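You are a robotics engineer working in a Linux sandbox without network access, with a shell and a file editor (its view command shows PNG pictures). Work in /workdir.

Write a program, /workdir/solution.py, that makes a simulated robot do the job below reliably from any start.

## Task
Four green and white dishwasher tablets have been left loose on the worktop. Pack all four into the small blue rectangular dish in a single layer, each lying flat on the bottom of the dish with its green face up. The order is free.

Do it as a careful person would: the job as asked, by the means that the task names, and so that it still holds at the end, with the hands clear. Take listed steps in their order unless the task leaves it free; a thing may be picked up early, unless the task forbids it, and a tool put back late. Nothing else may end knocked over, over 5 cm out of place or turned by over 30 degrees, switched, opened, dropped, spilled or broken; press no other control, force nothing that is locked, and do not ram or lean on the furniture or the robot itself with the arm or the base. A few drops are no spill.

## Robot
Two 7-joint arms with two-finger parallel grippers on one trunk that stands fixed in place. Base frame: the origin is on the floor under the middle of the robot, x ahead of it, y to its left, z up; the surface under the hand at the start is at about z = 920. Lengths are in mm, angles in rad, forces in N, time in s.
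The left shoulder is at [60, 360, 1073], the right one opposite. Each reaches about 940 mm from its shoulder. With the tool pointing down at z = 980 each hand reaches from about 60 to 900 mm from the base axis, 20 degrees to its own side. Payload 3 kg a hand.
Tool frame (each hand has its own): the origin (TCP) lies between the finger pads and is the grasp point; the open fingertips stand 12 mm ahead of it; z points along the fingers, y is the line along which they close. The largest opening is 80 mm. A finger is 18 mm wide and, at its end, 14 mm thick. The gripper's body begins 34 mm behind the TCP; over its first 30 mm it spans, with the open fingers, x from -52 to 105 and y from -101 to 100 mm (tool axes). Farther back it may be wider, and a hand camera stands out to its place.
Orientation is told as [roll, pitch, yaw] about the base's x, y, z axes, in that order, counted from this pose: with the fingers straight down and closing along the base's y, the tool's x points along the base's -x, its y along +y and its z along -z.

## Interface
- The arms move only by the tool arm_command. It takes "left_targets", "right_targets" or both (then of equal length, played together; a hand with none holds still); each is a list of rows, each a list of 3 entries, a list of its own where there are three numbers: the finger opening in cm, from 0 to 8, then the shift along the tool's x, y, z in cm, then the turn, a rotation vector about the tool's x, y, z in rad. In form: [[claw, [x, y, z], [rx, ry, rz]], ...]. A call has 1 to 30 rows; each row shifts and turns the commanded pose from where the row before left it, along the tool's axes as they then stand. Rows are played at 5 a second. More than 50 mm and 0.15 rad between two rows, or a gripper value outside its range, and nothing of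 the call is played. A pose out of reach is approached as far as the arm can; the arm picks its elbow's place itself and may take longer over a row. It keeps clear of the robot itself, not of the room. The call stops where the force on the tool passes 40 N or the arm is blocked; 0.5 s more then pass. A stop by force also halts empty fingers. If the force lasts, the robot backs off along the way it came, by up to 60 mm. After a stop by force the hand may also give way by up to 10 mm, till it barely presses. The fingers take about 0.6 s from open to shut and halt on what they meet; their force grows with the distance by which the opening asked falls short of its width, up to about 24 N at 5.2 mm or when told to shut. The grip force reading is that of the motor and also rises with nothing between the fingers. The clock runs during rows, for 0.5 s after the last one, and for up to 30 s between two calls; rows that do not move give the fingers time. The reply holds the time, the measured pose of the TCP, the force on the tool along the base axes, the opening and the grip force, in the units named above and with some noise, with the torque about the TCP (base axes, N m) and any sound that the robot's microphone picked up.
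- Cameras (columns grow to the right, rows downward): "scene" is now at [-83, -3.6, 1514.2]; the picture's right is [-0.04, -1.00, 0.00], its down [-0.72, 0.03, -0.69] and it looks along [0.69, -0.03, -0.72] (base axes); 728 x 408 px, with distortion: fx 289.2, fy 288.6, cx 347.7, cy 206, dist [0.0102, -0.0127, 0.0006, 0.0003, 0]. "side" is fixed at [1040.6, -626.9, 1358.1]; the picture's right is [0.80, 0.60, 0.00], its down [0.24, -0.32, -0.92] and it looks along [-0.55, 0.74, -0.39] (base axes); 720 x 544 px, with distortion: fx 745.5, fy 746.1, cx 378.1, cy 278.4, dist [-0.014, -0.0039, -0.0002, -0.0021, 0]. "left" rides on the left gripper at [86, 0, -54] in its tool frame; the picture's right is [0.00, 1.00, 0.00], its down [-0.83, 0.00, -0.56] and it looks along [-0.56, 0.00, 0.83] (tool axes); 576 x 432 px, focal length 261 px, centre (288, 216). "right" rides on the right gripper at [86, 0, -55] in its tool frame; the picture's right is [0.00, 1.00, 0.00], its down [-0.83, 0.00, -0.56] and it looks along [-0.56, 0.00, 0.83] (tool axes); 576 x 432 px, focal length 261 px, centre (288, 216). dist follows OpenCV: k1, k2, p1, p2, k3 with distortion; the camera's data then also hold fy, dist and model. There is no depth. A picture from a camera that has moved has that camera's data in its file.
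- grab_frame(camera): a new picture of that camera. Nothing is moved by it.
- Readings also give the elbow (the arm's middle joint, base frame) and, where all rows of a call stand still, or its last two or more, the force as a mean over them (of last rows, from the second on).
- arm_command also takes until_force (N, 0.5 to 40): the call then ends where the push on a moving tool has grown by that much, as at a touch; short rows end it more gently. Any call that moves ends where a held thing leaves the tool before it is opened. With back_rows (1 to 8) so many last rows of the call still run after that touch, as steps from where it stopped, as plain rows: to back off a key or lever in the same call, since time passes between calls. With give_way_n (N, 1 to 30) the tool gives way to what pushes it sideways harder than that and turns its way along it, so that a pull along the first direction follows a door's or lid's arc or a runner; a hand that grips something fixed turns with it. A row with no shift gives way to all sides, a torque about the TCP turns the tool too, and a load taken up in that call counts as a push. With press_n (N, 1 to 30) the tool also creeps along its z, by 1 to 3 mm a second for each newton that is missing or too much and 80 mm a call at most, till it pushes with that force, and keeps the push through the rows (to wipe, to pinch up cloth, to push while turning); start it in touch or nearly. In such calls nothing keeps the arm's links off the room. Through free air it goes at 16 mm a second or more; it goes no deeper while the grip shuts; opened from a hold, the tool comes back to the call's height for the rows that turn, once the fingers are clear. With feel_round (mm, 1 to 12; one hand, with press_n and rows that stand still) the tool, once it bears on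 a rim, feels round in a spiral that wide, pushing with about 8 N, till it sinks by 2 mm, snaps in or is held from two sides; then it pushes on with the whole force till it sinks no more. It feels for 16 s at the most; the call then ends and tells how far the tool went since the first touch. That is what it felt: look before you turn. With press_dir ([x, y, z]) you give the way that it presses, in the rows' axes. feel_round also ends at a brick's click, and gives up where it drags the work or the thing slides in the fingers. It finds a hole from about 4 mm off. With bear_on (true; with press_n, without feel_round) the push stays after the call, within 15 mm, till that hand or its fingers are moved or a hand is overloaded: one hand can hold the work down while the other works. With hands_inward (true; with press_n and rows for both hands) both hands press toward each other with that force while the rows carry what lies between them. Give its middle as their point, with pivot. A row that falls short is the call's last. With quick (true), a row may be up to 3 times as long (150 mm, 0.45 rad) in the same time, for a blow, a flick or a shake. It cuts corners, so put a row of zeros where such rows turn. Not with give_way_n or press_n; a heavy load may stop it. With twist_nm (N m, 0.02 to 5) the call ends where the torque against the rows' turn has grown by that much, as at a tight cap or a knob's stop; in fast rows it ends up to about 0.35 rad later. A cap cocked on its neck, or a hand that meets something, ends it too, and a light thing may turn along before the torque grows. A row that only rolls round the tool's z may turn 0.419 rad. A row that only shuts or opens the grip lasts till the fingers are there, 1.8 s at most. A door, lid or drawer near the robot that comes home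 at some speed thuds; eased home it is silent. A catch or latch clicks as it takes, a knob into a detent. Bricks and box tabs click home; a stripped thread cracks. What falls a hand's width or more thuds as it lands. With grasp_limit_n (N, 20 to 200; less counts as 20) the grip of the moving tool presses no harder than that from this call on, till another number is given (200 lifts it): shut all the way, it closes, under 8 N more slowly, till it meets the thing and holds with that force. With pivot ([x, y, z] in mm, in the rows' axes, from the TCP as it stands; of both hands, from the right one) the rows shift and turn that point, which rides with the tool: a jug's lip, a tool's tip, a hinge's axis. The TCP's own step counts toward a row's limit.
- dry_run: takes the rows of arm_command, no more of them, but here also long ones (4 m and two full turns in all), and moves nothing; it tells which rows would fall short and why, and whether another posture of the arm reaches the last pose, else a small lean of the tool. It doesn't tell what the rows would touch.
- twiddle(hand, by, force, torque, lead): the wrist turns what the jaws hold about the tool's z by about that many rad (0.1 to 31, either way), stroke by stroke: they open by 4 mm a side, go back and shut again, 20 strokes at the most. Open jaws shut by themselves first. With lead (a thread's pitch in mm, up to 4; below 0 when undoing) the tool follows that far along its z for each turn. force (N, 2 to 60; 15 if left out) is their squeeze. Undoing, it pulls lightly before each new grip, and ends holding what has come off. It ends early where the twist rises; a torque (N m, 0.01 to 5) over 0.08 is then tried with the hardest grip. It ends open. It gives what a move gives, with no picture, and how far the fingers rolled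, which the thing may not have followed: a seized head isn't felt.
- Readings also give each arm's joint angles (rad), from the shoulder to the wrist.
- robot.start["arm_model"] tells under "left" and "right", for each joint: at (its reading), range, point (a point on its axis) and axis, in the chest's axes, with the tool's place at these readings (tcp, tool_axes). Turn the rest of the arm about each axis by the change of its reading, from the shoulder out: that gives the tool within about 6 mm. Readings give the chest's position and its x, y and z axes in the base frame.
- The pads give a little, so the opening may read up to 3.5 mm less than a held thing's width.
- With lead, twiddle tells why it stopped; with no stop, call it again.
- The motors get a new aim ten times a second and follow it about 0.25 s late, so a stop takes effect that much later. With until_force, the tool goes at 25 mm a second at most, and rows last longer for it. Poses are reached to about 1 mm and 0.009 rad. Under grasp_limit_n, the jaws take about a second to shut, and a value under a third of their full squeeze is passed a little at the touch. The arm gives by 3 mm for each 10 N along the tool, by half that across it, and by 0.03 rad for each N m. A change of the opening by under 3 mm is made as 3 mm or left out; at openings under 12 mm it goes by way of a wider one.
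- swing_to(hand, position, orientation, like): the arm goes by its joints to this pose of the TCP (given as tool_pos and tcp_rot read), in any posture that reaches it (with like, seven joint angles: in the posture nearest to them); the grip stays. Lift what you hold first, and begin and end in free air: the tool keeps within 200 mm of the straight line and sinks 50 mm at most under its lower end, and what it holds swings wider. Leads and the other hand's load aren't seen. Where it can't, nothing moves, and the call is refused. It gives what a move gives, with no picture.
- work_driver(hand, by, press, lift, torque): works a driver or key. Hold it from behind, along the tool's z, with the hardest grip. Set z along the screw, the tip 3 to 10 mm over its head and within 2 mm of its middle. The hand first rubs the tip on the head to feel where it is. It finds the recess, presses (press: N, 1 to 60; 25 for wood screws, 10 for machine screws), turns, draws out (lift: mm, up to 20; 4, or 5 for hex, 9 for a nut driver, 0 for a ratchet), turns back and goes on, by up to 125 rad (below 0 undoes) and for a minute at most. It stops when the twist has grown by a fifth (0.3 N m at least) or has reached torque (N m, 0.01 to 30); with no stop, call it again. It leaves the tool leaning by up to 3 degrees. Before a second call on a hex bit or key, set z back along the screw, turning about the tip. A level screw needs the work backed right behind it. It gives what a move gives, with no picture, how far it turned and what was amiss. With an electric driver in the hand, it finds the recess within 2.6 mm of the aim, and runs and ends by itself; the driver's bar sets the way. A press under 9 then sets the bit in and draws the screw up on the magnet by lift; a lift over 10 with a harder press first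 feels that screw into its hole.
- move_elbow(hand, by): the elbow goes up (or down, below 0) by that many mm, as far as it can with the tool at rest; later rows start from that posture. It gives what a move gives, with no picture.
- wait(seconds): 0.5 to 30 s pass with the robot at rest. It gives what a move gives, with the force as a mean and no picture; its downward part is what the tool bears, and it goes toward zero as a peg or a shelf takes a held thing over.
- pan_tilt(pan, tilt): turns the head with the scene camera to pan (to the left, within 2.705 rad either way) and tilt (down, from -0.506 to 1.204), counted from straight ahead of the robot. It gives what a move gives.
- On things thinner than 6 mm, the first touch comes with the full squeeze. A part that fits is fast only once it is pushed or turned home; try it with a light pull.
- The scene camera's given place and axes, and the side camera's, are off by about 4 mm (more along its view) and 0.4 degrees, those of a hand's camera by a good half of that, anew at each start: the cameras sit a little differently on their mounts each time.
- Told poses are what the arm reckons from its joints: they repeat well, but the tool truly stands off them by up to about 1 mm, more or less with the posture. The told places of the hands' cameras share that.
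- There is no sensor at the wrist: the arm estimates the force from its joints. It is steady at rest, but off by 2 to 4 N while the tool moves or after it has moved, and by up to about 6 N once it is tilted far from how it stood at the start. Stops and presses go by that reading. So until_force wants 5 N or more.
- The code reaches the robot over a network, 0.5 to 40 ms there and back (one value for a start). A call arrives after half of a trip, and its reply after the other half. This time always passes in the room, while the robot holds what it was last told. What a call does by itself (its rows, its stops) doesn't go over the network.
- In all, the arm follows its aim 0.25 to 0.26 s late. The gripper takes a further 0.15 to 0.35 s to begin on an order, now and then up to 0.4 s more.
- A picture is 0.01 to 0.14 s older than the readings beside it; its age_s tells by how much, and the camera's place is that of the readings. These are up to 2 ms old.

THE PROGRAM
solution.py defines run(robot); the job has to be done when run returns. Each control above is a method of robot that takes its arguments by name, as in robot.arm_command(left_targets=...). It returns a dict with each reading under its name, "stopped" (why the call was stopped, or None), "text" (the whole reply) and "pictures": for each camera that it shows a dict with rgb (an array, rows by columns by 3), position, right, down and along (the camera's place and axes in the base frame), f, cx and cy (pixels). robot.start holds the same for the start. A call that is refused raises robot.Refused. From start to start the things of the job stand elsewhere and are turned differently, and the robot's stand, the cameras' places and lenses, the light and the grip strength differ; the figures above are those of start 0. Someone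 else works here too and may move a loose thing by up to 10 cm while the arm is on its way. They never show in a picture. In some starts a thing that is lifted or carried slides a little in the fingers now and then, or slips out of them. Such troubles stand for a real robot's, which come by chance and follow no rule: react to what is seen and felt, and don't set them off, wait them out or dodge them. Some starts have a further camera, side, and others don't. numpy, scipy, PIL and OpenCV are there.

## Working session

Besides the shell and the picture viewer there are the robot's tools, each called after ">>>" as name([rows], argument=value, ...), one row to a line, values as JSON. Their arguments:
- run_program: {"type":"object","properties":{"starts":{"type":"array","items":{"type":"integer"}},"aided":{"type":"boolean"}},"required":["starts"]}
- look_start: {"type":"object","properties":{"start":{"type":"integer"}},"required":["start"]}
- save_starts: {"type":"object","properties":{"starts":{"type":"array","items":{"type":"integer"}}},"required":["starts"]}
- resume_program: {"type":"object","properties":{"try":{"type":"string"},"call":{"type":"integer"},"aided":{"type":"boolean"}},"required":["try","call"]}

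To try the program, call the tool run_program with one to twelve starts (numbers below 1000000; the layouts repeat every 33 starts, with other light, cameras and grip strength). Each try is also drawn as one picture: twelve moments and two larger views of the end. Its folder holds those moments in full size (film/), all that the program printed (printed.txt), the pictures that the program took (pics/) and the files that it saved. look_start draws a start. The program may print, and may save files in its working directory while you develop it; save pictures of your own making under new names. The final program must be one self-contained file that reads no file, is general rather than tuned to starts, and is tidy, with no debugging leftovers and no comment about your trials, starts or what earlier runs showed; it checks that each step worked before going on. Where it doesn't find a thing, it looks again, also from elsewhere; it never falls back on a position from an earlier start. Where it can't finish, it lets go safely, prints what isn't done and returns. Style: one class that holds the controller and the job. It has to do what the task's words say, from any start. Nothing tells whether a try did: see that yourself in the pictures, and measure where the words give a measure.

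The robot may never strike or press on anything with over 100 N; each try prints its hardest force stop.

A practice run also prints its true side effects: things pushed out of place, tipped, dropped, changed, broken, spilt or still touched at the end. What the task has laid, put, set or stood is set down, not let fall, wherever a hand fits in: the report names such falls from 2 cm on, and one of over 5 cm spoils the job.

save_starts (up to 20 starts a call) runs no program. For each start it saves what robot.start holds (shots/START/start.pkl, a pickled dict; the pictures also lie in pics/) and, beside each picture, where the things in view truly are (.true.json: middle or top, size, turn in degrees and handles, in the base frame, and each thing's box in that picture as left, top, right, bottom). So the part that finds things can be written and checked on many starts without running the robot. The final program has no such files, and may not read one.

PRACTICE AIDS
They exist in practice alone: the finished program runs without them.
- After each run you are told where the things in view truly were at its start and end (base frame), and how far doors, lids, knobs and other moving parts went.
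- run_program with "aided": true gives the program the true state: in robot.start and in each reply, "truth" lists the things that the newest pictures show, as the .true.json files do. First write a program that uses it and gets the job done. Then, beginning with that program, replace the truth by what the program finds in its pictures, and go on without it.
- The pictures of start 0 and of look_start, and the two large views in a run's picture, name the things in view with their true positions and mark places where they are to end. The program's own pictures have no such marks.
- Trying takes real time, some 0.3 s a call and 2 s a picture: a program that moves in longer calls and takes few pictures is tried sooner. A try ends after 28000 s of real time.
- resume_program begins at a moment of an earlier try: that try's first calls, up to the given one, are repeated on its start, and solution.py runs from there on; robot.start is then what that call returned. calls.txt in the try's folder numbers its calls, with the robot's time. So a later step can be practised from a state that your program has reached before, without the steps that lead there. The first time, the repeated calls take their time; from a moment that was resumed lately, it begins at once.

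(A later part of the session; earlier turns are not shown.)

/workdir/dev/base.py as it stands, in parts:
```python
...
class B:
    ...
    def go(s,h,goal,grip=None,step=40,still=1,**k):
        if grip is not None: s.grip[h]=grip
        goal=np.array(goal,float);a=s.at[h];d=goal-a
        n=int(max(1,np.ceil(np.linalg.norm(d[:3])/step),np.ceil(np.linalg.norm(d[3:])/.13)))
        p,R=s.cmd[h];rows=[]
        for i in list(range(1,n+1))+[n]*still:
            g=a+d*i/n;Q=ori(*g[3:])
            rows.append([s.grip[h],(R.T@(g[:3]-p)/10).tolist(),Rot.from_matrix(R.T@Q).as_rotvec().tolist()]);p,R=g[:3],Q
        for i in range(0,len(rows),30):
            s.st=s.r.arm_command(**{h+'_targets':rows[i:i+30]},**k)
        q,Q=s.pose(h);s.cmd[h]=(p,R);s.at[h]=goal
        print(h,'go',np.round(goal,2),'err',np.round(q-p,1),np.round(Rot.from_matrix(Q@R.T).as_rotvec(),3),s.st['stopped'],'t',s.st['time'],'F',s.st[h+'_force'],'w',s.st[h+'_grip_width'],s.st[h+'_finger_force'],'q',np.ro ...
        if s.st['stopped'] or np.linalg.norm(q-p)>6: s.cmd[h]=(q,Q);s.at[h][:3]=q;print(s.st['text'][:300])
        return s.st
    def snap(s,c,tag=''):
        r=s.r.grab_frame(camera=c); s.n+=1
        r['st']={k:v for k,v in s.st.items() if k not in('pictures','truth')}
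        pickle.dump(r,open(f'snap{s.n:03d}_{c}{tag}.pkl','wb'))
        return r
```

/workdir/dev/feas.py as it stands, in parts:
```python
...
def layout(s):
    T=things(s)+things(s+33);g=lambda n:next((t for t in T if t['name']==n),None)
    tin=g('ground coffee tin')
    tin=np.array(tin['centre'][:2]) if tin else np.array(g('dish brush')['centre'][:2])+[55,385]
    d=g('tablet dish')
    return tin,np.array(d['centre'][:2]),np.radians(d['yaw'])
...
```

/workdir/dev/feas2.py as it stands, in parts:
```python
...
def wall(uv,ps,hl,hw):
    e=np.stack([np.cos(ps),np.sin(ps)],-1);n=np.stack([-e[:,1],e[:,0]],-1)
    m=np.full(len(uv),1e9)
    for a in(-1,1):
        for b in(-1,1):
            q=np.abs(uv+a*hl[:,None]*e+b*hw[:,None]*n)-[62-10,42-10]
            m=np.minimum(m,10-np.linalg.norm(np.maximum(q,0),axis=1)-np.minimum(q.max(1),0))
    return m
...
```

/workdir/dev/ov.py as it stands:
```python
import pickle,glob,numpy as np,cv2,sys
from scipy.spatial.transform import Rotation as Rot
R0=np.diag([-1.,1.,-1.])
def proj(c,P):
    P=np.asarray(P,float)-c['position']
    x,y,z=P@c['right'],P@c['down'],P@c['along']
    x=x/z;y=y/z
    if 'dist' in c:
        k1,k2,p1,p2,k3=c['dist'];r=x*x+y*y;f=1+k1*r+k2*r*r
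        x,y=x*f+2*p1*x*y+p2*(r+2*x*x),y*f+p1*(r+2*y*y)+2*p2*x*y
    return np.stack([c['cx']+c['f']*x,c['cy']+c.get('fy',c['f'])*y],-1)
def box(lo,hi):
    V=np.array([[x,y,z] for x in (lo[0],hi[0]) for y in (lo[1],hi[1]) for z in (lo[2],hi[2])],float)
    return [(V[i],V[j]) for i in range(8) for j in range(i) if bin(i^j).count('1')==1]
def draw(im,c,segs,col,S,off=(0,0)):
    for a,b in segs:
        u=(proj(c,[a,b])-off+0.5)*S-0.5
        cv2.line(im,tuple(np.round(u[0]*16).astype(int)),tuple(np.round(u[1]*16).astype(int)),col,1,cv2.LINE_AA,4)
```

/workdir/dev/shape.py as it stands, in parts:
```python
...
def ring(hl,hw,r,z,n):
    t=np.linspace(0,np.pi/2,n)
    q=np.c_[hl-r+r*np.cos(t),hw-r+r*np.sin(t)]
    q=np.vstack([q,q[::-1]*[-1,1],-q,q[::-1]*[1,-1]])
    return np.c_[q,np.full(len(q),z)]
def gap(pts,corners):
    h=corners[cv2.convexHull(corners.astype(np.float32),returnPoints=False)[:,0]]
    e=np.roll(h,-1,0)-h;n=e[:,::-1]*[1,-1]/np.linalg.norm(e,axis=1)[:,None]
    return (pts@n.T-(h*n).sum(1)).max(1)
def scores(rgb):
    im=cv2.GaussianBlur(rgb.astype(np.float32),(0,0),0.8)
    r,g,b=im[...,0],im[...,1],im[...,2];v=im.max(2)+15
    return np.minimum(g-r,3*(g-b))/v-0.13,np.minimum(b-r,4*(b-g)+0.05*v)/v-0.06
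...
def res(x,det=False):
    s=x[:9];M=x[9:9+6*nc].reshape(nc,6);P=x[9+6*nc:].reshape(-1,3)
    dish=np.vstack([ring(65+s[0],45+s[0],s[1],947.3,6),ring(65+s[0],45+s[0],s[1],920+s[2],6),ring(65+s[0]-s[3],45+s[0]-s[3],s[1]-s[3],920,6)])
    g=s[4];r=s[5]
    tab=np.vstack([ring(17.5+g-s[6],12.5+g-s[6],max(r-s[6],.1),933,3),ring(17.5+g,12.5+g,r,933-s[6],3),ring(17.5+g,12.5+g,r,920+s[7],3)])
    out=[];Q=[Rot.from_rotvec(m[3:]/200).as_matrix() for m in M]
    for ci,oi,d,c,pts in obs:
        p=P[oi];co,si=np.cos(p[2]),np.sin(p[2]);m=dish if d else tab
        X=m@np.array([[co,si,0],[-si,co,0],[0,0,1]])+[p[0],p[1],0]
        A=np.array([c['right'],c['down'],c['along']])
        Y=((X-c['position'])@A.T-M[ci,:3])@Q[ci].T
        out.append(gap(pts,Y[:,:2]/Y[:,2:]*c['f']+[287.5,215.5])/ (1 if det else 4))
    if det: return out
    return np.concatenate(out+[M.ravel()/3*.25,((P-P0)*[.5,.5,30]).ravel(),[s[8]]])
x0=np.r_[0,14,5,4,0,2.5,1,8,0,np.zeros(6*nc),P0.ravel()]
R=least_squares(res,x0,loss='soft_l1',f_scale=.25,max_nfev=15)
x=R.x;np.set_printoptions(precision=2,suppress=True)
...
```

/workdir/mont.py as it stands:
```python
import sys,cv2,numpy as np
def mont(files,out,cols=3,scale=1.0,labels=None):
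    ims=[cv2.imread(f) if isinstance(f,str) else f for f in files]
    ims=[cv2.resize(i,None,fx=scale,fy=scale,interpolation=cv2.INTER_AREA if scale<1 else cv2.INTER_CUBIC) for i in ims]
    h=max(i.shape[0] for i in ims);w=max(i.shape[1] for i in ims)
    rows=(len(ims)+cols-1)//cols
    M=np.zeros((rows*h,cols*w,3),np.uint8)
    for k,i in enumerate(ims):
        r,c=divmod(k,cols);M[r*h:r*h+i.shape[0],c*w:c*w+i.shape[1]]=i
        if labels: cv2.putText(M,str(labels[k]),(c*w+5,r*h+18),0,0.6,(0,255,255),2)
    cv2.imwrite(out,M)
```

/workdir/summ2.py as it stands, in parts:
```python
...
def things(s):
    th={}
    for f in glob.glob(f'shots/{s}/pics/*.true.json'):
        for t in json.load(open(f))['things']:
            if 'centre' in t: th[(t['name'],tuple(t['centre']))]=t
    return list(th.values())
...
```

View /tmp/a.png

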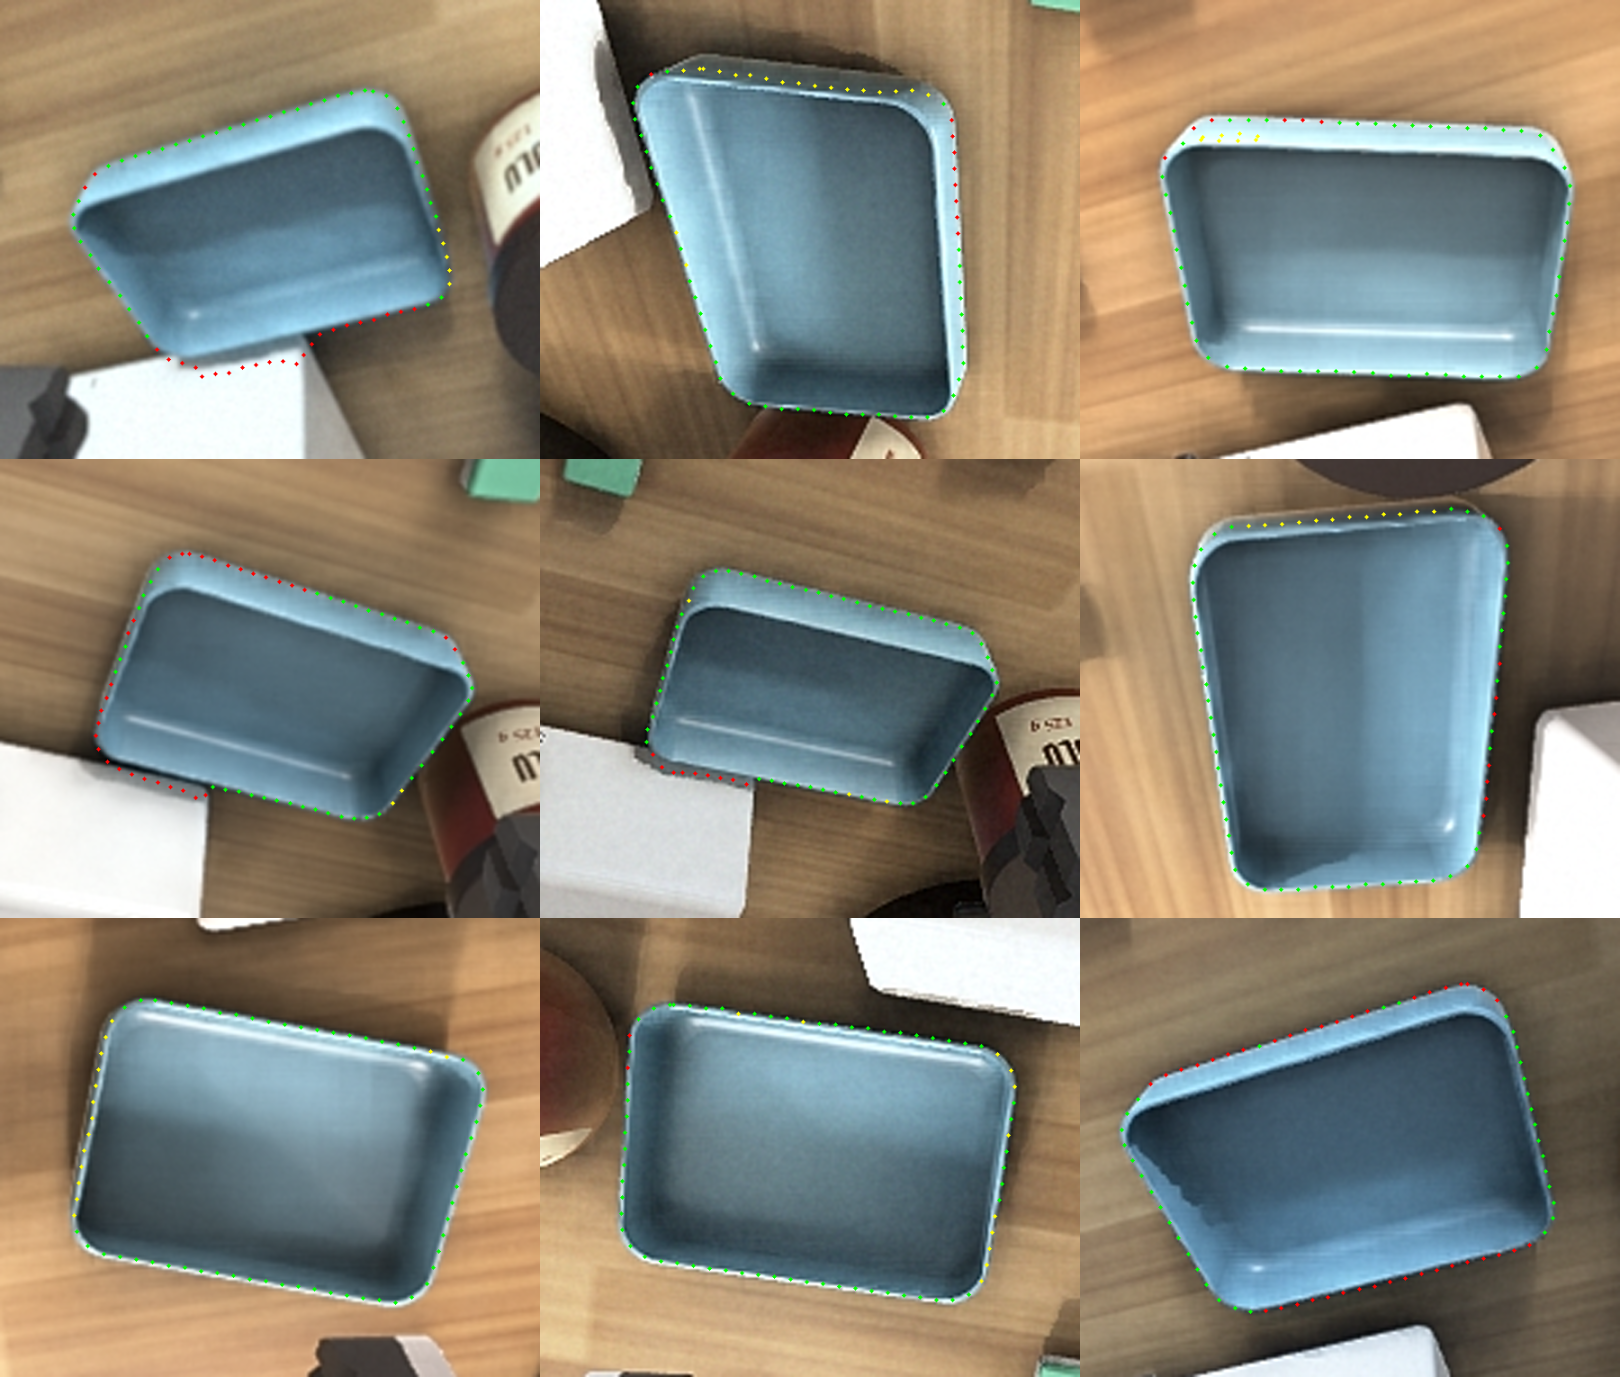

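```bash
cd /workdir; python3 - <<'E'
s=open('dev/shape.py').read()
a=s.index('def scores');b=s.index('obs=[]')
s=s[:a]+'''from scipy import ndimage
def scores(rgb):
    im=cv2.GaussianBlur(rgb.astype(np.float32),(0,0),0.8)
    r,g,b=im[...,0],im[...,1],im[...,2];v=im.max(2)+15
    return (np.minimum(g-r,3*(g-b))/v-0.13,2*g-r-b),(np.minimum(b-r,4*(b-g)+0.12*v)/v-0.13,b-r)
def contour(sc,u):
    sc,ch=sc
    n,lab=cv2.connectedComponents((sc>0).astype(np.uint8));k=lab[int(u[1]),int(u[0])]
    if k==0: return None
    c=max(cv2.findContours((lab==k).astype(np.uint8),0,cv2.CHAIN_APPROX_NONE)[0],key=len)[:,0].astype(float)
    if len(c)<20: return None
    t=np.roll(c,-3,0)-np.roll(c,3,0);nn=t[:,::-1]*[-1,1]/(np.linalg.norm(t,axis=1)[:,None]+1e-9)
    st=max(1,len(c)//70);c=c[::st];nn=nn[::st]
    s=np.arange(-2.5,4.6,.5);P=c[:,None]+s[None,:,None]*nn[:,None]
    pr=ndimage.map_coordinates(ch,[P[...,1],P[...,0]],order=1,mode='nearest')
    d=pr[:,:-2]-pr[:,2:];w=np.maximum(d-0.6*d.max(1,keepdims=True),0)+1e-9
    c=c+((w*s[1:-1]).sum(1)/w.sum(1))[:,None]*nn
    ok=(c[:,0]>3)&(c[:,0]<572)&(c[:,1]>3)&((c[:,1]<285)|((abs(c[:,0]-288)<85)&(c[:,1]<410)))
    return c[ok] if ok.mean()>.9 else None
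'''+s[b:]
s=s.replace("out.append(gap(pts,Y[:,:2]/Y[:,2:]*c['f']+[287.5,215.5])/ (1 if det else 4))",
"""U=Y[:,:2]/Y[:,2:]*c['f']+[287.5,215.5];e=gap(pts,U)
        if d: e=np.maximum(e,0)+np.minimum(gap(pts,U[:24]),0)
        out.append(e/ (1 if det else 4))""")
s=s.replace("ring(65+s[0],45+s[0],s[1],920+s[2],6),ring(65+s[0]-s[3],45+s[0]-s[3],s[1]-s[3],920,6)","ring(65+s[0],45+s[0],s[1],920,6)").replace("loss='soft_l1',f_scale=.25,max_nfev=15","loss='cauchy',f_scale=.25,max_nfev=25")
open('dev/shape.py','w').write(s)
E
python3 dev/shape.py
```

```text
80 19
[  0.16  14.38 -20.57 -71.54  -0.32   2.73   0.91  10.32  -0.  ]
[[-0.85 -2.44  1.62  0.6   0.31 -1.79]
 [ 1.42  0.37 -5.88 -0.65  2.02 -0.18]
 [-0.08  1.35 -2.87 -0.83  0.29  0.57]
 [-0.41  3.95 -0.51  0.2   0.11 -0.27]
 [-0.65  1.48 -0.63 -0.52 -0.19  0.7 ]
 [ 4.09  0.43  3.65 -1.28  0.32 -0.84]
 [-2.06 -2.28 -0.63  1.27  0.31 -0.78]
 [ 0.58  0.4  -1.84 -0.88  1.58 -1.82]]
[[-0.02 -1.35 -0.86  2.32  0.38  0.73  0.68  0.53  0.48 -0.96 -0.53 -0.3
  -1.04 -0.53 -0.02 -0.16 -0.16 -0.11 -1.2 ]
 [-0.2   0.13 -0.76 -0.86  0.9   0.38  0.44  0.39 -0.1  -2.2   0.19  0.4
   0.24  0.23  0.04  0.19  0.42  0.7   1.8 ]
 [-0.66 -0.4  -0.13  0.06  0.19  0.03 -0.27 -0.13  0.23  0.19 -0.02  0.29
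   0.02  0.22 -0.07 -0.06  0.05  0.   -0.18]]
0 [array([-0.06,  0.41]), array([0.07, 1.12])]
1 [array([-0.08,  0.49]), array([-0.06,  0.36])]
2 [array([-0.05,  0.52]), array([-0.06,  0.32])]
3 [array([0.  , 0.26]), array([-0.14,  0.89])]
4 [array([-0.01,  0.36]), array([0.05, 0.33])]
5 [array([0.03, 0.18]), array([-0.13,  0.45])]
6 [array([0.1, 0.4]), array([0.24, 0.48])]
7 [array([-0.09,  0.37]), array([-0.04,  0.66])]
```

```bash
cd /workdir; cat dev/base.py > solution.py; cat >> solution.py <<'E'
import sys,io
def run(robot):
    out=sys.stdout; sys.stdout=open('log.txt','w')
    b=B(robot)
    def tr(n):
        r=b.snap('left');print('   TRUTH',[(t['centre'],t['yaw'],t['tilt']) for t in r['truth'] if t['name']==n and 'centre' in t])
    b.go('right',[380,-420,1120,0,0])
    # start 20: dish 703,20 yaw -92 ; tablet 569,121 yaw 65
    a=np.radians(-2);ey=np.array([-np.sin(a),np.cos(a)])
    D=np.array([703,20.])
    b.go('left',[*D,1000,a,0],grip=3)
    b.go('left',[*(D-20*ey),938.5,a,0],until_force=8)
    for d in (25,27,29,31,33,35,37):
        b.go('left',[*(D-d*ey),938.5,a,0],step=2);print('  finger outer at',d+29);tr('tablet dish')
    b.go('left',[*(D-10*ey),938.5,a,0])
    b.go('left',[*(D-10*ey),900,a,0],until_force=6);print(b.st['left_tool_pos'])
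    b.go('left',[*D,1000,a,0])
    y=np.radians(65)
    b.go('left',[569,121,980,y,0],grip=3.9);tr('dishwasher tablet')
    b.go('left',[569,121,934.5,y,0],until_force=8)
    b.go('left',[569,121,934.5,y,0],grip=1.8,still=0);tr('dishwasher tablet')
    b.go('left',[569,121,970,y,0]);tr('dishwasher tablet')
    b.go('left',[*D,970,a,0]);tr('dishwasher tablet')
    b.go('left',[*D,939,a,0],until_force=8);tr('dishwasher tablet')
    b.go('left',[*D,939,a,0],grip=2.9,still=0);tr('dishwasher tablet')
    b.go('left',[*D,985,a,0]);tr('dishwasher tablet')
    # drag by its top
    b.go('left',[*D,960,a,0],grip=0)
    b.go('left',[*D,940,a,0],until_force=5,step=3);print(b.st['left_tool_pos'])
    b.go('left',[*(D+25*ey),b.at['left'][2],a,0],press_n=4,step=4)
    b.go('left',[*D,985,a,0],grip=5);tr('dishwasher tablet');tr('tablet dish')
    sys.stdout.close();sys.stdout=out
E
```

```text
(no output)
```

>>> run_program(starts=[20], aided=true)

```text
start 20: the program ran to its end; ended at 41 s after 41 calls; force stops 0; side effects: none; picture: runs/005_start20/film.png
truly, at the start (base frame, mm): dishwasher tablet middle [569.0, 121.0, 927.0], turned 65.0 degrees; tablet dish top [703.0, 20.0, 924.0], turned -92.0 degrees; dishwasher tablet middle [597.0, 6.0, 927.0], turned 44.0 degrees; dishwasher tablet middle [586.0, -43.0, 927.0], turned -177.0 degrees; dishwasher tablet middle [688.0, -185.0, 927.0], turned 48.0 degrees; spoon middle [798.0, 310.0, 929.0], turned -97.0 degrees; coffee tin lid middle [855.0, 155.0, 988.0], turned -90.0 degrees; ground coffee tin middle [855.0, 155.0, 955.0], turned -90.0 degrees; teaspoon middle [865.0, 325.0, 927.0], turned -76.0 degrees; tablet dish middle [703.0, 20.0, 934.0], turned -92.0 degrees; mug middle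 [848.0, 475.0, 967.0], turned 155.0 degrees; kettle switch middle [943.0, 157.0, 958.0], turned to 0.0 degrees (shut 0.0, open 14.0); dish brush middle [800.0, -230.0, 940.0], turned -88.0 degrees; kitchen scale tare button middle [949.0, 380.0, 939.0], slid to -0.0 (shut 0.0, open 2.0); kettle lid middle [1041.0, 209.0, 1135.0], turned to -0.0 degrees (shut 0.0, open 82.0); kettle middle [1040.0, 181.0, 1034.0], turned -90.0 degrees
truly, at the end (base frame, mm): dishwasher tablet middle [703.0, 45.0, 931.0], turned -3.0 degrees; tablet dish top [703.0, 13.0, 924.0], turned -92.0 degrees; dishwasher tablet middle [597.0, 6.0, 927.0], turned 44.0 degrees; dishwasher tablet middle [586.0, -43.0, 927.0], turned -177.0 degrees; dishwasher tablet middle [688.0, -185.0, 927.0], turned 48.0 degrees; tablet dish middle [703.0, 13.0, 934.0], turned -92.0 degrees; coffee tin lid middle [855.0, 155.0, 988.0], turned -90.0 degrees; ground coffee tin middle [855.0, 155.0, 955.0], turned -90.0 degrees; left hot plate heat dial middle [893.0, -90.0, 963.0], turned to 210.0 degrees (shut 210.0, open 0.0); kettle switch middle [943.0, 157.0, 958.0], turned to 0.0 degrees (shut 0.0, open 14.0); spoon middle [798.0, 310.0, 929.0], turned -97.0 degrees; dish brush middle [800.0, -230.0, 940.0], turned -88.0 degrees; teaspoon middle [865.0, 325.0, 927.0], turned -76.0 degrees; store cupboard drawer middle [764.0, -182.0, 723.0], slid to 0.0 (shut 0.0, open 585.0); kettle middle [1040.0, 181.0, 1034.0], turned -90.0 degrees; right hot plate heat dial middle [893.0, -320.0, 963.0], turned to 210.0 degrees (shut 210.0, open 0.0)
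truly, parts that move: kettle switch turns from 0 (shut) to 14 (open) degrees: 0 at the start, 0 to 0 on the way, 0 at the end; kitchen scale tare button slides from 0 (shut) to 2 (open) mm: -0 at the start, -0 to -0 on the way, -0 at the end; kettle lid turns from 0 (shut) to 82 (open) degrees: -0 at the start, -0 to -0 on the way, -0 at the end; left hot plate heat dial turns from 210 (shut) to 0 (open) degrees: 210 at the start, 210 to 210 on the way, 210 at the end; store cupboard drawer slides from 0 (shut) to 585 (open) mm: 0 at the start, 0 to 0 on the way, 0 at the end; right hot plate heat dial turns from 210 (shut) to 0 (open) degrees: 210 at the start, 210 to 210 on the way, 210 at the end; top drawer slides from 0 (shut) to 585 (open) mm: 0 at the start, 0 to 0 on the way, 0 at the end
```

```bash
cd /workdir; sed 's/ q \[.*//' runs/005_start20/log.txt | cut -c1-230
```

```text
right go [ 380. -420. 1120.    0.    0.] err [ 0.3 -0.3 -0.3] [ 0.002 -0.    -0.002] None t 2.2 F [1.3, -0.3, 0.7] w 80.2 0.0
left go [ 7.03e+02  2.00e+01  1.00e+03 -3.00e-02  0.00e+00] err [-0.4  0.   0.2] [-0.004  0.    -0.   ] None t 4.5 F [-0.3, -0.2, -0.6] w 30.4 0.1
left go [ 7.023e+02  1.000e-02  9.385e+02 -3.000e-02  0.000e+00] err [-0.5  0.2  0. ] [-0.004  0.    -0.   ] None t 7.8 F [0.1, -0.3, -0.1] w 30.4 0.0
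left go [ 7.0213e+02 -4.9800e+00  9.3850e+02 -3.0000e-02  0.0000e+00] err [ 0.2  0.3 -0.3] [-0.003  0.     0.002] None t 9.1 F [-0.1, -0.2, -0.1] w 30.4 0.1
  finger outer at 54
   TRUTH [([703.0, 20.0, 934.0], -92.0, 0)]
left go [ 7.0206e+02 -6.9800e+00  9.3850e+02 -3.0000e-02  0.0000e+00] err [-0.5 -0.1 -0.2] [-0.003  0.    -0.   ] None t 10.3 F [-0.4, -0.3, -0.7] w 30.4 0.0
  finger outer at 56
   TRUTH [([703.0, 20.0, 934.0], -92.0, 0)]
left go [ 7.0199e+02 -8.9800e+00  9.3850e+02 -3.0000e-02  0.0000e+00] err [-0.6 -0.1 -0.5] [-0.003  0.    -0.   ] None t 11.3 F [-0.3, -0.1, -1.0] w 30.4 0.1
  finger outer at 58
   TRUTH [([703.0, 20.0, 934.0], -92.0, 0)]
left go [ 7.0192e+02 -1.0980e+01  9.3850e+02 -3.0000e-02  0.0000e+00] err [-0.   0.5  0. ] [-0.003  0.    -0.   ] None t 12.5 F [-0.2, 0.1, -1.1] w 30.4 0.1
  finger outer at 60
   TRUTH [([703.0, 18.0, 934.0], -92.0, 0)]
left go [ 7.0185e+02 -1.2980e+01  9.3850e+02 -3.0000e-02  0.0000e+00] err [-0.4  0.4  0.1] [-0.003  0.    -0.   ] None t 13.5 F [-0.4, 0.0, -1.4] w 30.4 0.1
  finger outer at 62
   TRUTH [([703.0, 16.0, 934.0], -92.0, 0)]
left go [ 7.0178e+02 -1.4980e+01  9.3850e+02 -3.0000e-02  0.0000e+00] err [ 0.4  0.3 -0.1] [-0.003  0.    -0.   ] None t 14.4 F [-0.6, 0.4, -1.5] w 30.4 0.1
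  finger outer at 64
   TRUTH [([703.0, 14.0, 934.0], -92.0, 0)]
left go [ 7.0171e+02 -1.6980e+01  9.3850e+02 -3.0000e-02  0.0000e+00] err [-0.   0.2  0.3] [-0.003  0.    -0.   ] None t 15.6 F [-0.6, 0.7, -1.1] w 30.4 0.1
  finger outer at 66
   TRUTH [([703.0, 12.0, 934.0], -92.0, 0)]
left go [ 7.0265e+02  1.0010e+01  9.3850e+02 -3.0000e-02  0.0000e+00] err [ 0.  -0.2  0.1] [-0.003  0.    -0.   ] None t 16.6 F [0.2, -0.4, 0.0] w 30.4 0.1
left go [ 7.0265e+02  1.0010e+01  9.0000e+02 -3.0000e-02  0.0000e+00] err [ 0.  -0.2 36.2] [-0.002  0.    -0.   ] stopped in row 1 (left hand): the force on the tool changed by as much as was asked; the commanded pose now lies on 
time: 17.6
left_tool_pos: [702.7, 9.8, 936.2]
left_tcp_rot: [-0.002, 0.0, -0.035]
left_force: [0.1, 0.1, 1.0]
left_wrist_torque: [0.25, -0.11, -0.3]
left_grip_width: 30.4
left_finger_force: 0.0
left_joint angles: [0.382, 0.716, 0.157, 1.372, -0.115, 1.063, 0.524]
left_elbow: [305.0, 248.1, 1258.0]
r
[702.7, 9.8, 936.2]
left go [ 7.03e+02  2.00e+01  1.00e+03 -3.00e-02  0.00e+00] err [0.1 0.3 0.1] [-0.003  0.     0.002] None t 18.8 F [0.4, 0.1, -0.8] w 30.4 0.0
left go [569.   121.   980.     1.13   0.  ] err [-0.2  0.9  0.8] [-0.003 -0.002 -0.003] None t 21.3 F [-0.2, 0.0, -0.7] w 38.4 0.1
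   TRUTH [([569.0, 121.0, 927.0], 65.0, 0), ([597.0, 6.0, 927.0], 44.0, 0), ([586.0, -43.0, 927.0], -177.0, 0), ([688.0, -185.0, 927.0], 48.0, 0)]
left go [569.   121.   934.5    1.13   0.  ] err [-0.2  0.8  0.3] [-0.003 -0.001 -0.005] None t 23.9 F [-0.4, -0.2, -0.7] w 38.4 0.0
left go [569.   121.   934.5    1.13   0.  ] err [-0.1  0.8  0.3] [-0.003 -0.001 -0.005] None t 25.6 F [-0.5, -0.3, -0.7] w 24.3 33.4
   TRUTH [([569.0, 121.0, 927.0], 64.0, 0), ([597.0, 6.0, 927.0], 44.0, 0), ([586.0, -43.0, 927.0], -177.0, 0), ([688.0, -185.0, 927.0], 48.0, 0)]
left go [569.   121.   970.     1.13   0.  ] err [-0.1  0.9  0.6] [-0.003 -0.001 -0.005] None t 26.6 F [-0.7, 0.3, 0.2] w 24.3 33.4
   TRUTH [([569.0, 121.0, 962.0], 64.0, 0), ([597.0, 6.0, 927.0], 44.0, 0), ([586.0, -43.0, 927.0], -177.0, 0), ([688.0, -185.0, 927.0], 48.0, 0)]
left go [ 7.03e+02  2.00e+01  9.70e+02 -3.00e-02  0.00e+00] err [-0.7  0.6  0.2] [-0.    -0.003  0.002] None t 29.4 F [-0.9, 0.0, -0.1] w 24.3 33.5
   TRUTH [([702.0, 20.0, 962.0], -2.0, 0), ([597.0, 6.0, 927.0], 44.0, 0), ([586.0, -43.0, 927.0], -177.0, 0), ([688.0, -185.0, 927.0], 48.0, 0)]
left go [ 7.03e+02  2.00e+01  9.39e+02 -3.00e-02  0.00e+00] err [-0.4  0.4 -0.1] [-0.    -0.003  0.002] None t 31.4 F [-0.3, 0.4, 0.6] w 24.3 33.3
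   TRUTH [([702.0, 20.0, 931.0], -2.0, 0), ([597.0, 6.0, 927.0], 44.0, 0), ([586.0, -43.0, 927.0], -177.0, 0), ([688.0, -185.0, 927.0], 48.0, 0)]
left go [ 7.03e+02  2.00e+01  9.39e+02 -3.00e-02  0.00e+00] err [-0.3  0.5 -0.2] [-0.    -0.003  0.004] None t 32.9 F [-0.3, 0.2, 0.4] w 29.3 0.0
   TRUTH [([702.0, 20.0, 931.0], -2.0, 0), ([597.0, 6.0, 927.0], 44.0, 0), ([586.0, -43.0, 927.0], -177.0, 0), ([688.0, -185.0, 927.0], 48.0, 0)]
left go [ 7.03e+02  2.00e+01  9.85e+02 -3.00e-02  0.00e+00] err [-0.6  0.1  0.2] [-0.    -0.003  0.004] None t 34.1 F [-0.3, 0.1, -0.8] w 29.3 0.0
   TRUTH [([702.0, 20.0, 931.0], -2.0, 0), ([597.0, 6.0, 927.0], 44.0, 0), ([586.0, -43.0, 927.0], -177.0, 0), ([688.0, -185.0, 927.0], 48.0, 0)]
left go [ 7.03e+02  2.00e+01  9.60e+02 -3.00e-02  0.00e+00] err [-0.1  0.2 -0.4] [-0.    -0.003  0.004] None t 35.5 F [-0.7, -0.6, 0.0] w 0.0 24.2
left go [ 7.03e+02  2.00e+01  9.40e+02 -3.00e-02  0.00e+00] err [ 0.3 -0.1  9.5] [-0.    -0.003  0.004] stopped in row 6 (left hand): the force on the tool changed by as much as was asked; the commanded pose now lies on the row's 
time: 37.4
left_tool_pos: [703.3, 19.9, 949.5]
left_tcp_rot: [0.0, -0.003, -0.031]
left_force: [0.5, -0.6, -0.3]
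left_wrist_torque: [0.23, -0.1, -0.15]
left_grip_width: 0.0
left_finger_force: 24.1
left_joint angles: [0.368, 0.684, 0.157, 1.391, -0.115, 1.073, 0.515]
left_elbow: [300.0, 252.8, 1267.1
[703.3, 19.9, 949.5]
left go [ 7.0387e+02  4.4980e+01  9.4950e+02 -3.0000e-02  0.0000e+00] err [-0.1 -0.3  0.1] [ 0.     0.004 -0.007] None t 39.5 F [-0.5, -1.9, 2.4] w 0.0 25.0
left go [ 7.03e+02  2.00e+01  9.85e+02 -3.00e-02  0.00e+00] err [-0.3  0.2 -2.5] [ 0.     0.005 -0.007] None t 40.6 F [0.1, 0.1, 0.2] w 49.8 0.1
   TRUTH [([703.0, 45.0, 931.0], -3.0, 0), ([597.0, 6.0, 927.0], 44.0, 0), ([586.0, -43.0, 927.0], -177.0, 0), ([688.0, -185.0, 927.0], 48.0, 0)]
   TRUTH [([703.0, 13.0, 934.0], -92.0, 0)]
```

```bash
cd /workdir; python3 -c "
from mont import mont
import glob,pickle
f=sorted(glob.glob('runs/005_start20/snap*.pkl'))
o=[pickle.load(open(x,'rb'))['pictures']['left']['rgb'][...,::-1] for x in f]
mont([o[i] for i in (7,8,10,13)],'/tmp/a.png',4,0.8)
r=pickle.load(open(f[8],'rb'));print(r['st']['text'][-420:]);print(r['text'],r['taken'])
"; grep -A1 "stopped in" runs/005_start20/log.txt | cut -c120-500
```

```text
 force: [1.02, -0.83, -0.17]
right_wrist_torque: [0.02, 0.13, -0.25]
right_grip_width: 80.2
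right_finger_force: 0.1
right_joint angles: [-0.04, -0.75, -0.12, 2.615, -0.086, 1.274, -0.103]
right_elbow: [-96.1, -364.0, 1360.0]
left joints allow a turn about the tool's z of: [5.76, -0.524]
chest position: [-0.2, -0.1, 1072.9]
chest axes: [[1.0, 0.0, 0.0], [0.0, 1.0, 0.0], [0.0, 0.0, 1.0]]
head pan, tilt: [-0.175, 0.791]
taken 
ed in row 1 (left hand): the force on the tool changed by as much as was asked; the commanded pose now lies on the row's line, as far along as the tool got t 17.6 F [0.1, 0.1, 1.0] w 30.4 0.0 q [ 0.38  0.72  0.16  1.37 -0.12  1.06  0.52]


6 (left hand): the force on the tool changed by as much as was asked; the commanded pose now lies on the row's line, as far along as the tool got t 37.4 F [0.5, -0.6, -0.3] w 0.0 24.1 q [ 0.37  0.68  0.16  1.39 -0.12  1.07  0.52]
```

View /tmp/a.png

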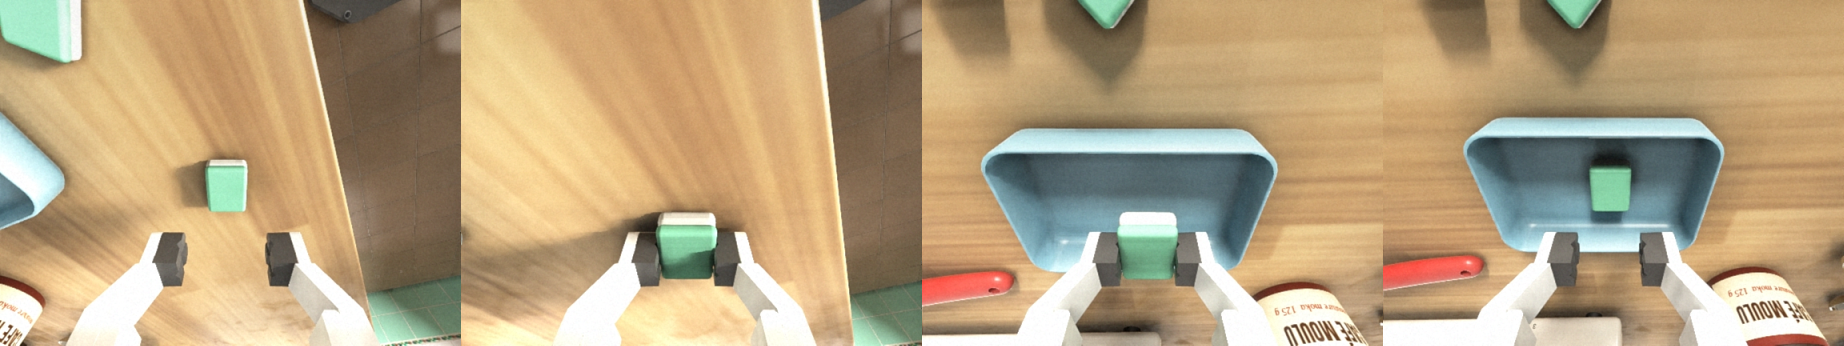

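```bash
cd /workdir; cat > dev/main.py <<'E'
"""Pack four dishwasher tablets flat, green face up and in one layer into the blue dish.

Lengths are in mm, angles in rad, all in the base frame unless told otherwise.
A hand pose is (x, y, z, yaw, pitch): the camera looks along the heading `yaw`, the fingers
close across it, and `pitch` leans them forward about their closing line.
A place of the dish or of a tablet is (x, y, yaw), with `yaw` along its long side.
"""
from itertools import product
from types import SimpleNamespace as Record

import cv2
import numpy as np
from scipy import ndimage
from scipy.optimize import least_squares
from scipy.spatial.transform import Rotation

# The things of the job.
COUNT = 4
WORKTOP = 920.0
LENGTH, WIDTH, THICKNESS = 35.0, 25.0, 13.0
DISH_OUTSIDE = (65.0, 45.0, 14.5)  # half length, half width, corner radius
DISH_INSIDE = (62.0, 42.0, 11.5)
DISH_FLOOR, DISH_RIM = WORKTOP + 4.0, WORKTOP + 28.0

# The robot.
SIDE = {"left": 1, "right": -1}
CAMERA = np.array([86.0, 0.0, -54.5])
MAX_STRETCH = 706.0  # shoulder to wrist, a little short of a straight arm
YAW_RANGE = (-3.3, 1.75)  # of the left hand, counted from the line away from its shoulder
PITCHES = (0.0, 0.21, -0.21, 0.42, -0.42)
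TIP_GAP = 2.5  # fingertips above the underside of a held tablet
RELEASE_GAP = 2.0  # between pad and tablet on letting go
HOVER = 45.0
GUARD_FORCE = 8.0

# The map of what stands on the worktop.
CELL, LEVEL = 2.0, 4.0
MAP_ORIGIN = np.array([280.0, -500.0, WORKTOP])
MAP_SHAPE = (36, 500, 400)  # levels, y, x
FAR = 40.0  # clearances are not told apart beyond this

# Margins.
MIN_CLEARANCE = 5.0
GOOD_MARGIN, MIN_MARGIN = 3.5, 1.0
DISH_SHIFT, DISH_TURN = 38.0, 0.3
MAX_STEPS = 40


def rotation(yaw, pitch=0.0):
    """The tool's axes as columns."""
    cy, sy, cp, sp = np.cos(yaw), np.sin(yaw), np.cos(pitch), np.sin(pitch)
    return np.array([[-cy * cp, -sy, cy * sp], [-sy * cp, cy, sy * sp], [-sp, 0.0, -cp]])


def heading(yaw):
    return np.array([np.cos(yaw), np.sin(yaw)])


def to_world(place, points):
    """Points given in the frame of a place (x, y, yaw); a third column is left as it is."""
    points = np.array(points, float)
    c, s = heading(place[2])
    points[..., :2] = points[..., :2] @ [[c, s], [-s, c]] + place[:2]
    return points


def to_local(place, points):
    c, s = heading(place[2])
    return (np.asarray(points)[..., :2] - place[:2]) @ [[c, -s], [s, c]]


def half_turn(angle):
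    """The smallest turn that looks the same on a rectangle."""
    return (angle + np.pi / 2) % np.pi - np.pi / 2


def place_gap(a, b, radius):
    """How far a thing of that radius is moved from one place to the other."""
    return np.hypot(*(a[:2] - b[:2])) + radius * abs(half_turn(a[2] - b[2]))


def ring(half_length, half_width, radius, z, count=5):
    """Points round a rectangle with rounded corners."""
    angle = np.linspace(0, np.pi / 2, count)
    arc = [half_length - radius, half_width - radius] + radius * heading(angle).T
    loop = np.vstack([arc, arc[::-1] * [-1, 1], -arc, arc[::-1] * [1, -1]])
    return np.c_[loop, np.full(len(loop), z)]


def ring_distance(points, half_length, half_width, radius):
    """Signed distance to a rectangle with rounded corners, negative inside."""
    a = np.abs(points[..., 0]) - half_length + radius
    b = np.abs(points[..., 1]) - half_width + radius
    return np.hypot(np.maximum(a, 0), np.maximum(b, 0)) + np.minimum(np.maximum(a, b), 0) - radius


def hull_distance(points, corners):
    """Signed distance to the convex hull of the corners, negative inside."""
    hull = corners[cv2.convexHull(corners.astype(np.float32), returnPoints=False)[:, 0]]
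    edges = np.roll(hull, -1, 0) - hull
    normals = edges[:, ::-1] * [1, -1] / np.linalg.norm(edges, axis=1)[:, None]
    return (points @ normals.T - (hull * normals).sum(1)).max(1)


def box_edges(low, high, step=10.0):
    """Points along the edges of a box."""
    low, high = np.minimum(low, high), np.maximum(low, high)
    axes = [np.linspace(a, b, int(np.ceil((b - a) / step)) + 1) for a, b in zip(low, high)]
    points = np.stack(np.meshgrid(*axes), -1).reshape(-1, 3)
    return points[((points == low) | (points == high)).sum(1) >= 2]


def box_gap(a, b):
    """Gap between rectangles (x, y, cos, sin, half length, half width); arrays broadcast."""
    dx, dy = b[0] - a[0], b[1] - a[1]
    c, s = np.abs(a[2] * b[2] + a[3] * b[3]), np.abs(a[2] * b[3] - a[3] * b[2])
    gaps = []
    for p, q in ((a, b), (b, a)):
        gaps.append(np.abs(dx * p[2] + dy * p[3]) - p[4] - q[4] * c - q[5] * s)
        gaps.append(np.abs(dy * p[2] - dx * p[3]) - p[5] - q[4] * s - q[5] * c)
    return np.maximum(np.maximum(gaps[0], gaps[1]), np.maximum(gaps[2], gaps[3]))


def risk(margin, scale=1.5):
    """A cost that is 1 at a touch and falls off quickly with the margin."""
    ratio = margin / scale
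    return np.exp(-np.clip(ratio, 0, 30)) - np.minimum(ratio, 0)


DISH_SHAPE = np.vstack([ring(*DISH_OUTSIDE, DISH_RIM - 0.7), ring(*DISH_OUTSIDE, WORKTOP + 2)])
GREEN_SHAPE = np.vstack([ring(16.3, 11.3, 1.8, 13.0, 3), ring(17.2, 12.2, 2.7, 12.1, 3),
                         ring(17.2, 12.2, 2.7, 10.3, 3)])
BODY = np.vstack([
    box_edges((-20, -101, -34), (20, 101, -35), 12), box_edges((-28, -103, -64), (28, 103, -65), 25),
    box_edges((-52, -17, -45), (-30, 17, -80), 18),
    CAMERA + box_edges((-13, -13, 0), (13, 13, -26), 13) @ [[0, 1, 0], [-0.83, 0, -0.56], [-0.56, 0, 0.83]]])


class TabletPacker:
    """Finds the dish and the tablets with the hand cameras, and packs one tablet after another."""

    def __init__(self, robot):
        self.robot = robot
        self.readings = robot.start
        self.aim = {hand: self.measured(hand) for hand in SIDE}
        self.pose = {hand: np.r_[self.aim[hand][0], robot.start[hand + "_tcp_rot"][2], 0.0] for hand in SIDE}
        self.opening = {hand: 80.0 for hand in SIDE}
        self.mount = {hand: np.zeros(6) for hand in SIDE}
        self.held = None
        self.dish = None
        self.dish_home = None
        self.tablets = []
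        self.front_edge = self.find_front_edge(robot.start["pictures"]["scene"])
        self.seen = np.zeros(MAP_SHAPE, bool)
        self.free = np.zeros(MAP_SHAPE, bool)
        self.distances = None
        self.random = np.random.default_rng(0)

    # ------------------------------------------------------------------ moving

    def measured(self, hand):
        turn = Rotation.from_euler("xyz", self.readings[hand + "_tcp_rot"]).as_matrix()
        return np.array(self.readings[hand + "_tool_pos"], float), turn @ rotation(0.0)

    def move(self, hand, *goals, opening=None, step=35.0, **options):
        """Goes straight from pose to pose. True if the last one was reached without a stop."""
        if opening is not None:
            self.opening[hand] = opening
        poses = [self.pose[hand]]
        for goal in goals:
            way = goal - poses[-1]
            count = int(np.ceil(max(np.linalg.norm(way[:3]) / step, np.linalg.norm(way[3:]) / 0.13) - 1e-6))
            if count > 0:
                poses += list(np.linspace(poses[-1], goal, count + 1)[1:]) + [goal]
        poses = poses[1:] or poses
        for first in range(0, len(poses), 30):
            if not self.play(hand, poses[first:first + 30], options):
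                return False
        return True

    def play(self, hand, poses, options):
        """Sends poses as rows, and keeps track of the pose that the arm is aiming at."""
        position, axes = self.aim[hand]
        rows = []
        for pose in poses:
            new_axes = rotation(*pose[3:])
            shift = axes.T @ (pose[:3] - position) / 10
            turn = Rotation.from_matrix(axes.T @ new_axes).as_rotvec()
            rows.append([self.opening[hand] / 10, shift.tolist(), turn.tolist()])
            position, axes = pose[:3], new_axes
        self.readings = self.robot.arm_command(**{hand + "_targets": rows}, **options)
        true_position, true_axes = self.measured(hand)
        error = Rotation.from_matrix(axes.T @ true_axes)
        on_track = np.linalg.norm(true_position - position) < 2.5 and error.magnitude() < 0.02
        if on_track and not self.readings["stopped"]:
            drift = Rotation.from_rotvec(0.3 * error.as_rotvec()).as_matrix()
            self.aim[hand] = (position + 0.3 * (true_position - position), axes @ drift)
            self.pose[hand] = poses[-1].copy()
            return True
        near = min([self.pose[hand], *poses], key=lambda pose: np.linalg.norm(pose[:3] - true_position)
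                   + 100 * np.linalg.norm(rotation(*pose[3:]) - true_axes))
        yaw = near[3] + half_turn(np.arctan2(-true_axes[0, 1], true_axes[1, 1]) - near[3])
        self.aim[hand] = (true_position, true_axes)
        self.pose[hand] = np.r_[true_position, yaw, np.arcsin(-true_axes[2, 0])]
        return False

    def grip(self, hand, opening):
        """Moves the fingers alone and tells their opening."""
        self.move(hand, opening=opening)
        return self.readings[hand + "_grip_width"]

    def lower(self, hand, goal):
        """Lines up over the goal and comes down on it, stopping at a touch."""
        above = np.r_[goal[:2], self.pose[hand][2], goal[3:]]
        return self.move(hand, above) and self.move(hand, goal, step=5.0, until_force=GUARD_FORCE)

    def rise(self, hand, by):
        return self.move(hand, self.pose[hand] + [0, 0, by, 0, 0], step=20.0)

    def travel(self, hand, goal, opening=None):
        """Takes the hand to a pose by a clear way, with the other hand out of the way."""
        for other in SIDE:
            if other != hand:
                self.park(other)
        return self.move(hand, *self.route(hand, goal), opening=opening, step=25.0 if self.held else 40.0)

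    def park(self, hand):
        goal = np.array([400.0, SIDE[hand] * 400.0, WORKTOP + 200, 0.0, 0.0])
        if np.linalg.norm(self.pose[hand] - goal) > 1:
            self.move(hand, *self.route(hand, goal), step=45.0)

    # ------------------------------------------------------------------ reach and clearance

    @staticmethod
    def stretch(hand, position, axes):
        """Distance from the shoulder to the wrist."""
        offset = position - 207 * axes[:, 2] - [60.0, SIDE[hand] * 360.0, 1073.0]
        along = offset @ axes[:, 2]
        return np.hypot(along, np.sqrt((offset ** 2).sum(-1) - along ** 2) - 88)

    @staticmethod
    def wrist_yaw(hand, position, yaw):
        """The yaw, by whole turns within the wrist's range if it can be, and whether it is."""
        outward = np.arctan2(position[..., 1] - SIDE[hand] * 360.0, position[..., 0] - 60.0)
        twist = (SIDE[hand] * (yaw - outward) - YAW_RANGE[0]) % (2 * np.pi) + YAW_RANGE[0]
        return outward + SIDE[hand] * twist, twist <= YAW_RANGE[1]

    def reaches(self, hand, position, yaw, pitch):
        """Whether the hand gets to that pose and to the one that hovers over it."""
        stretch = self.stretch(hand, position + [0, 0, HOVER], rotation(yaw, pitch))
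        return (stretch < MAX_STRETCH) & self.wrist_yaw(hand, position, yaw)[1]

    @staticmethod
    def fingers(opening):
        """Points on both fingers in the tool frame."""
        inner = opening / 2
        finger = np.vstack([box_edges((-9, inner, 12), (9, inner + 14, 11), 9),
                            box_edges((-9, inner, -9), (9, inner + 18, -10), 18),
                            box_edges((-11, inner, -26), (11, inner + 27, -34), 27)])
        return np.vstack([finger, finger * [1, -1, 1]])

    @staticmethod
    def grip_offset(pitch, yaw):
        """From the middle of a tablet's underside to the TCP that holds it."""
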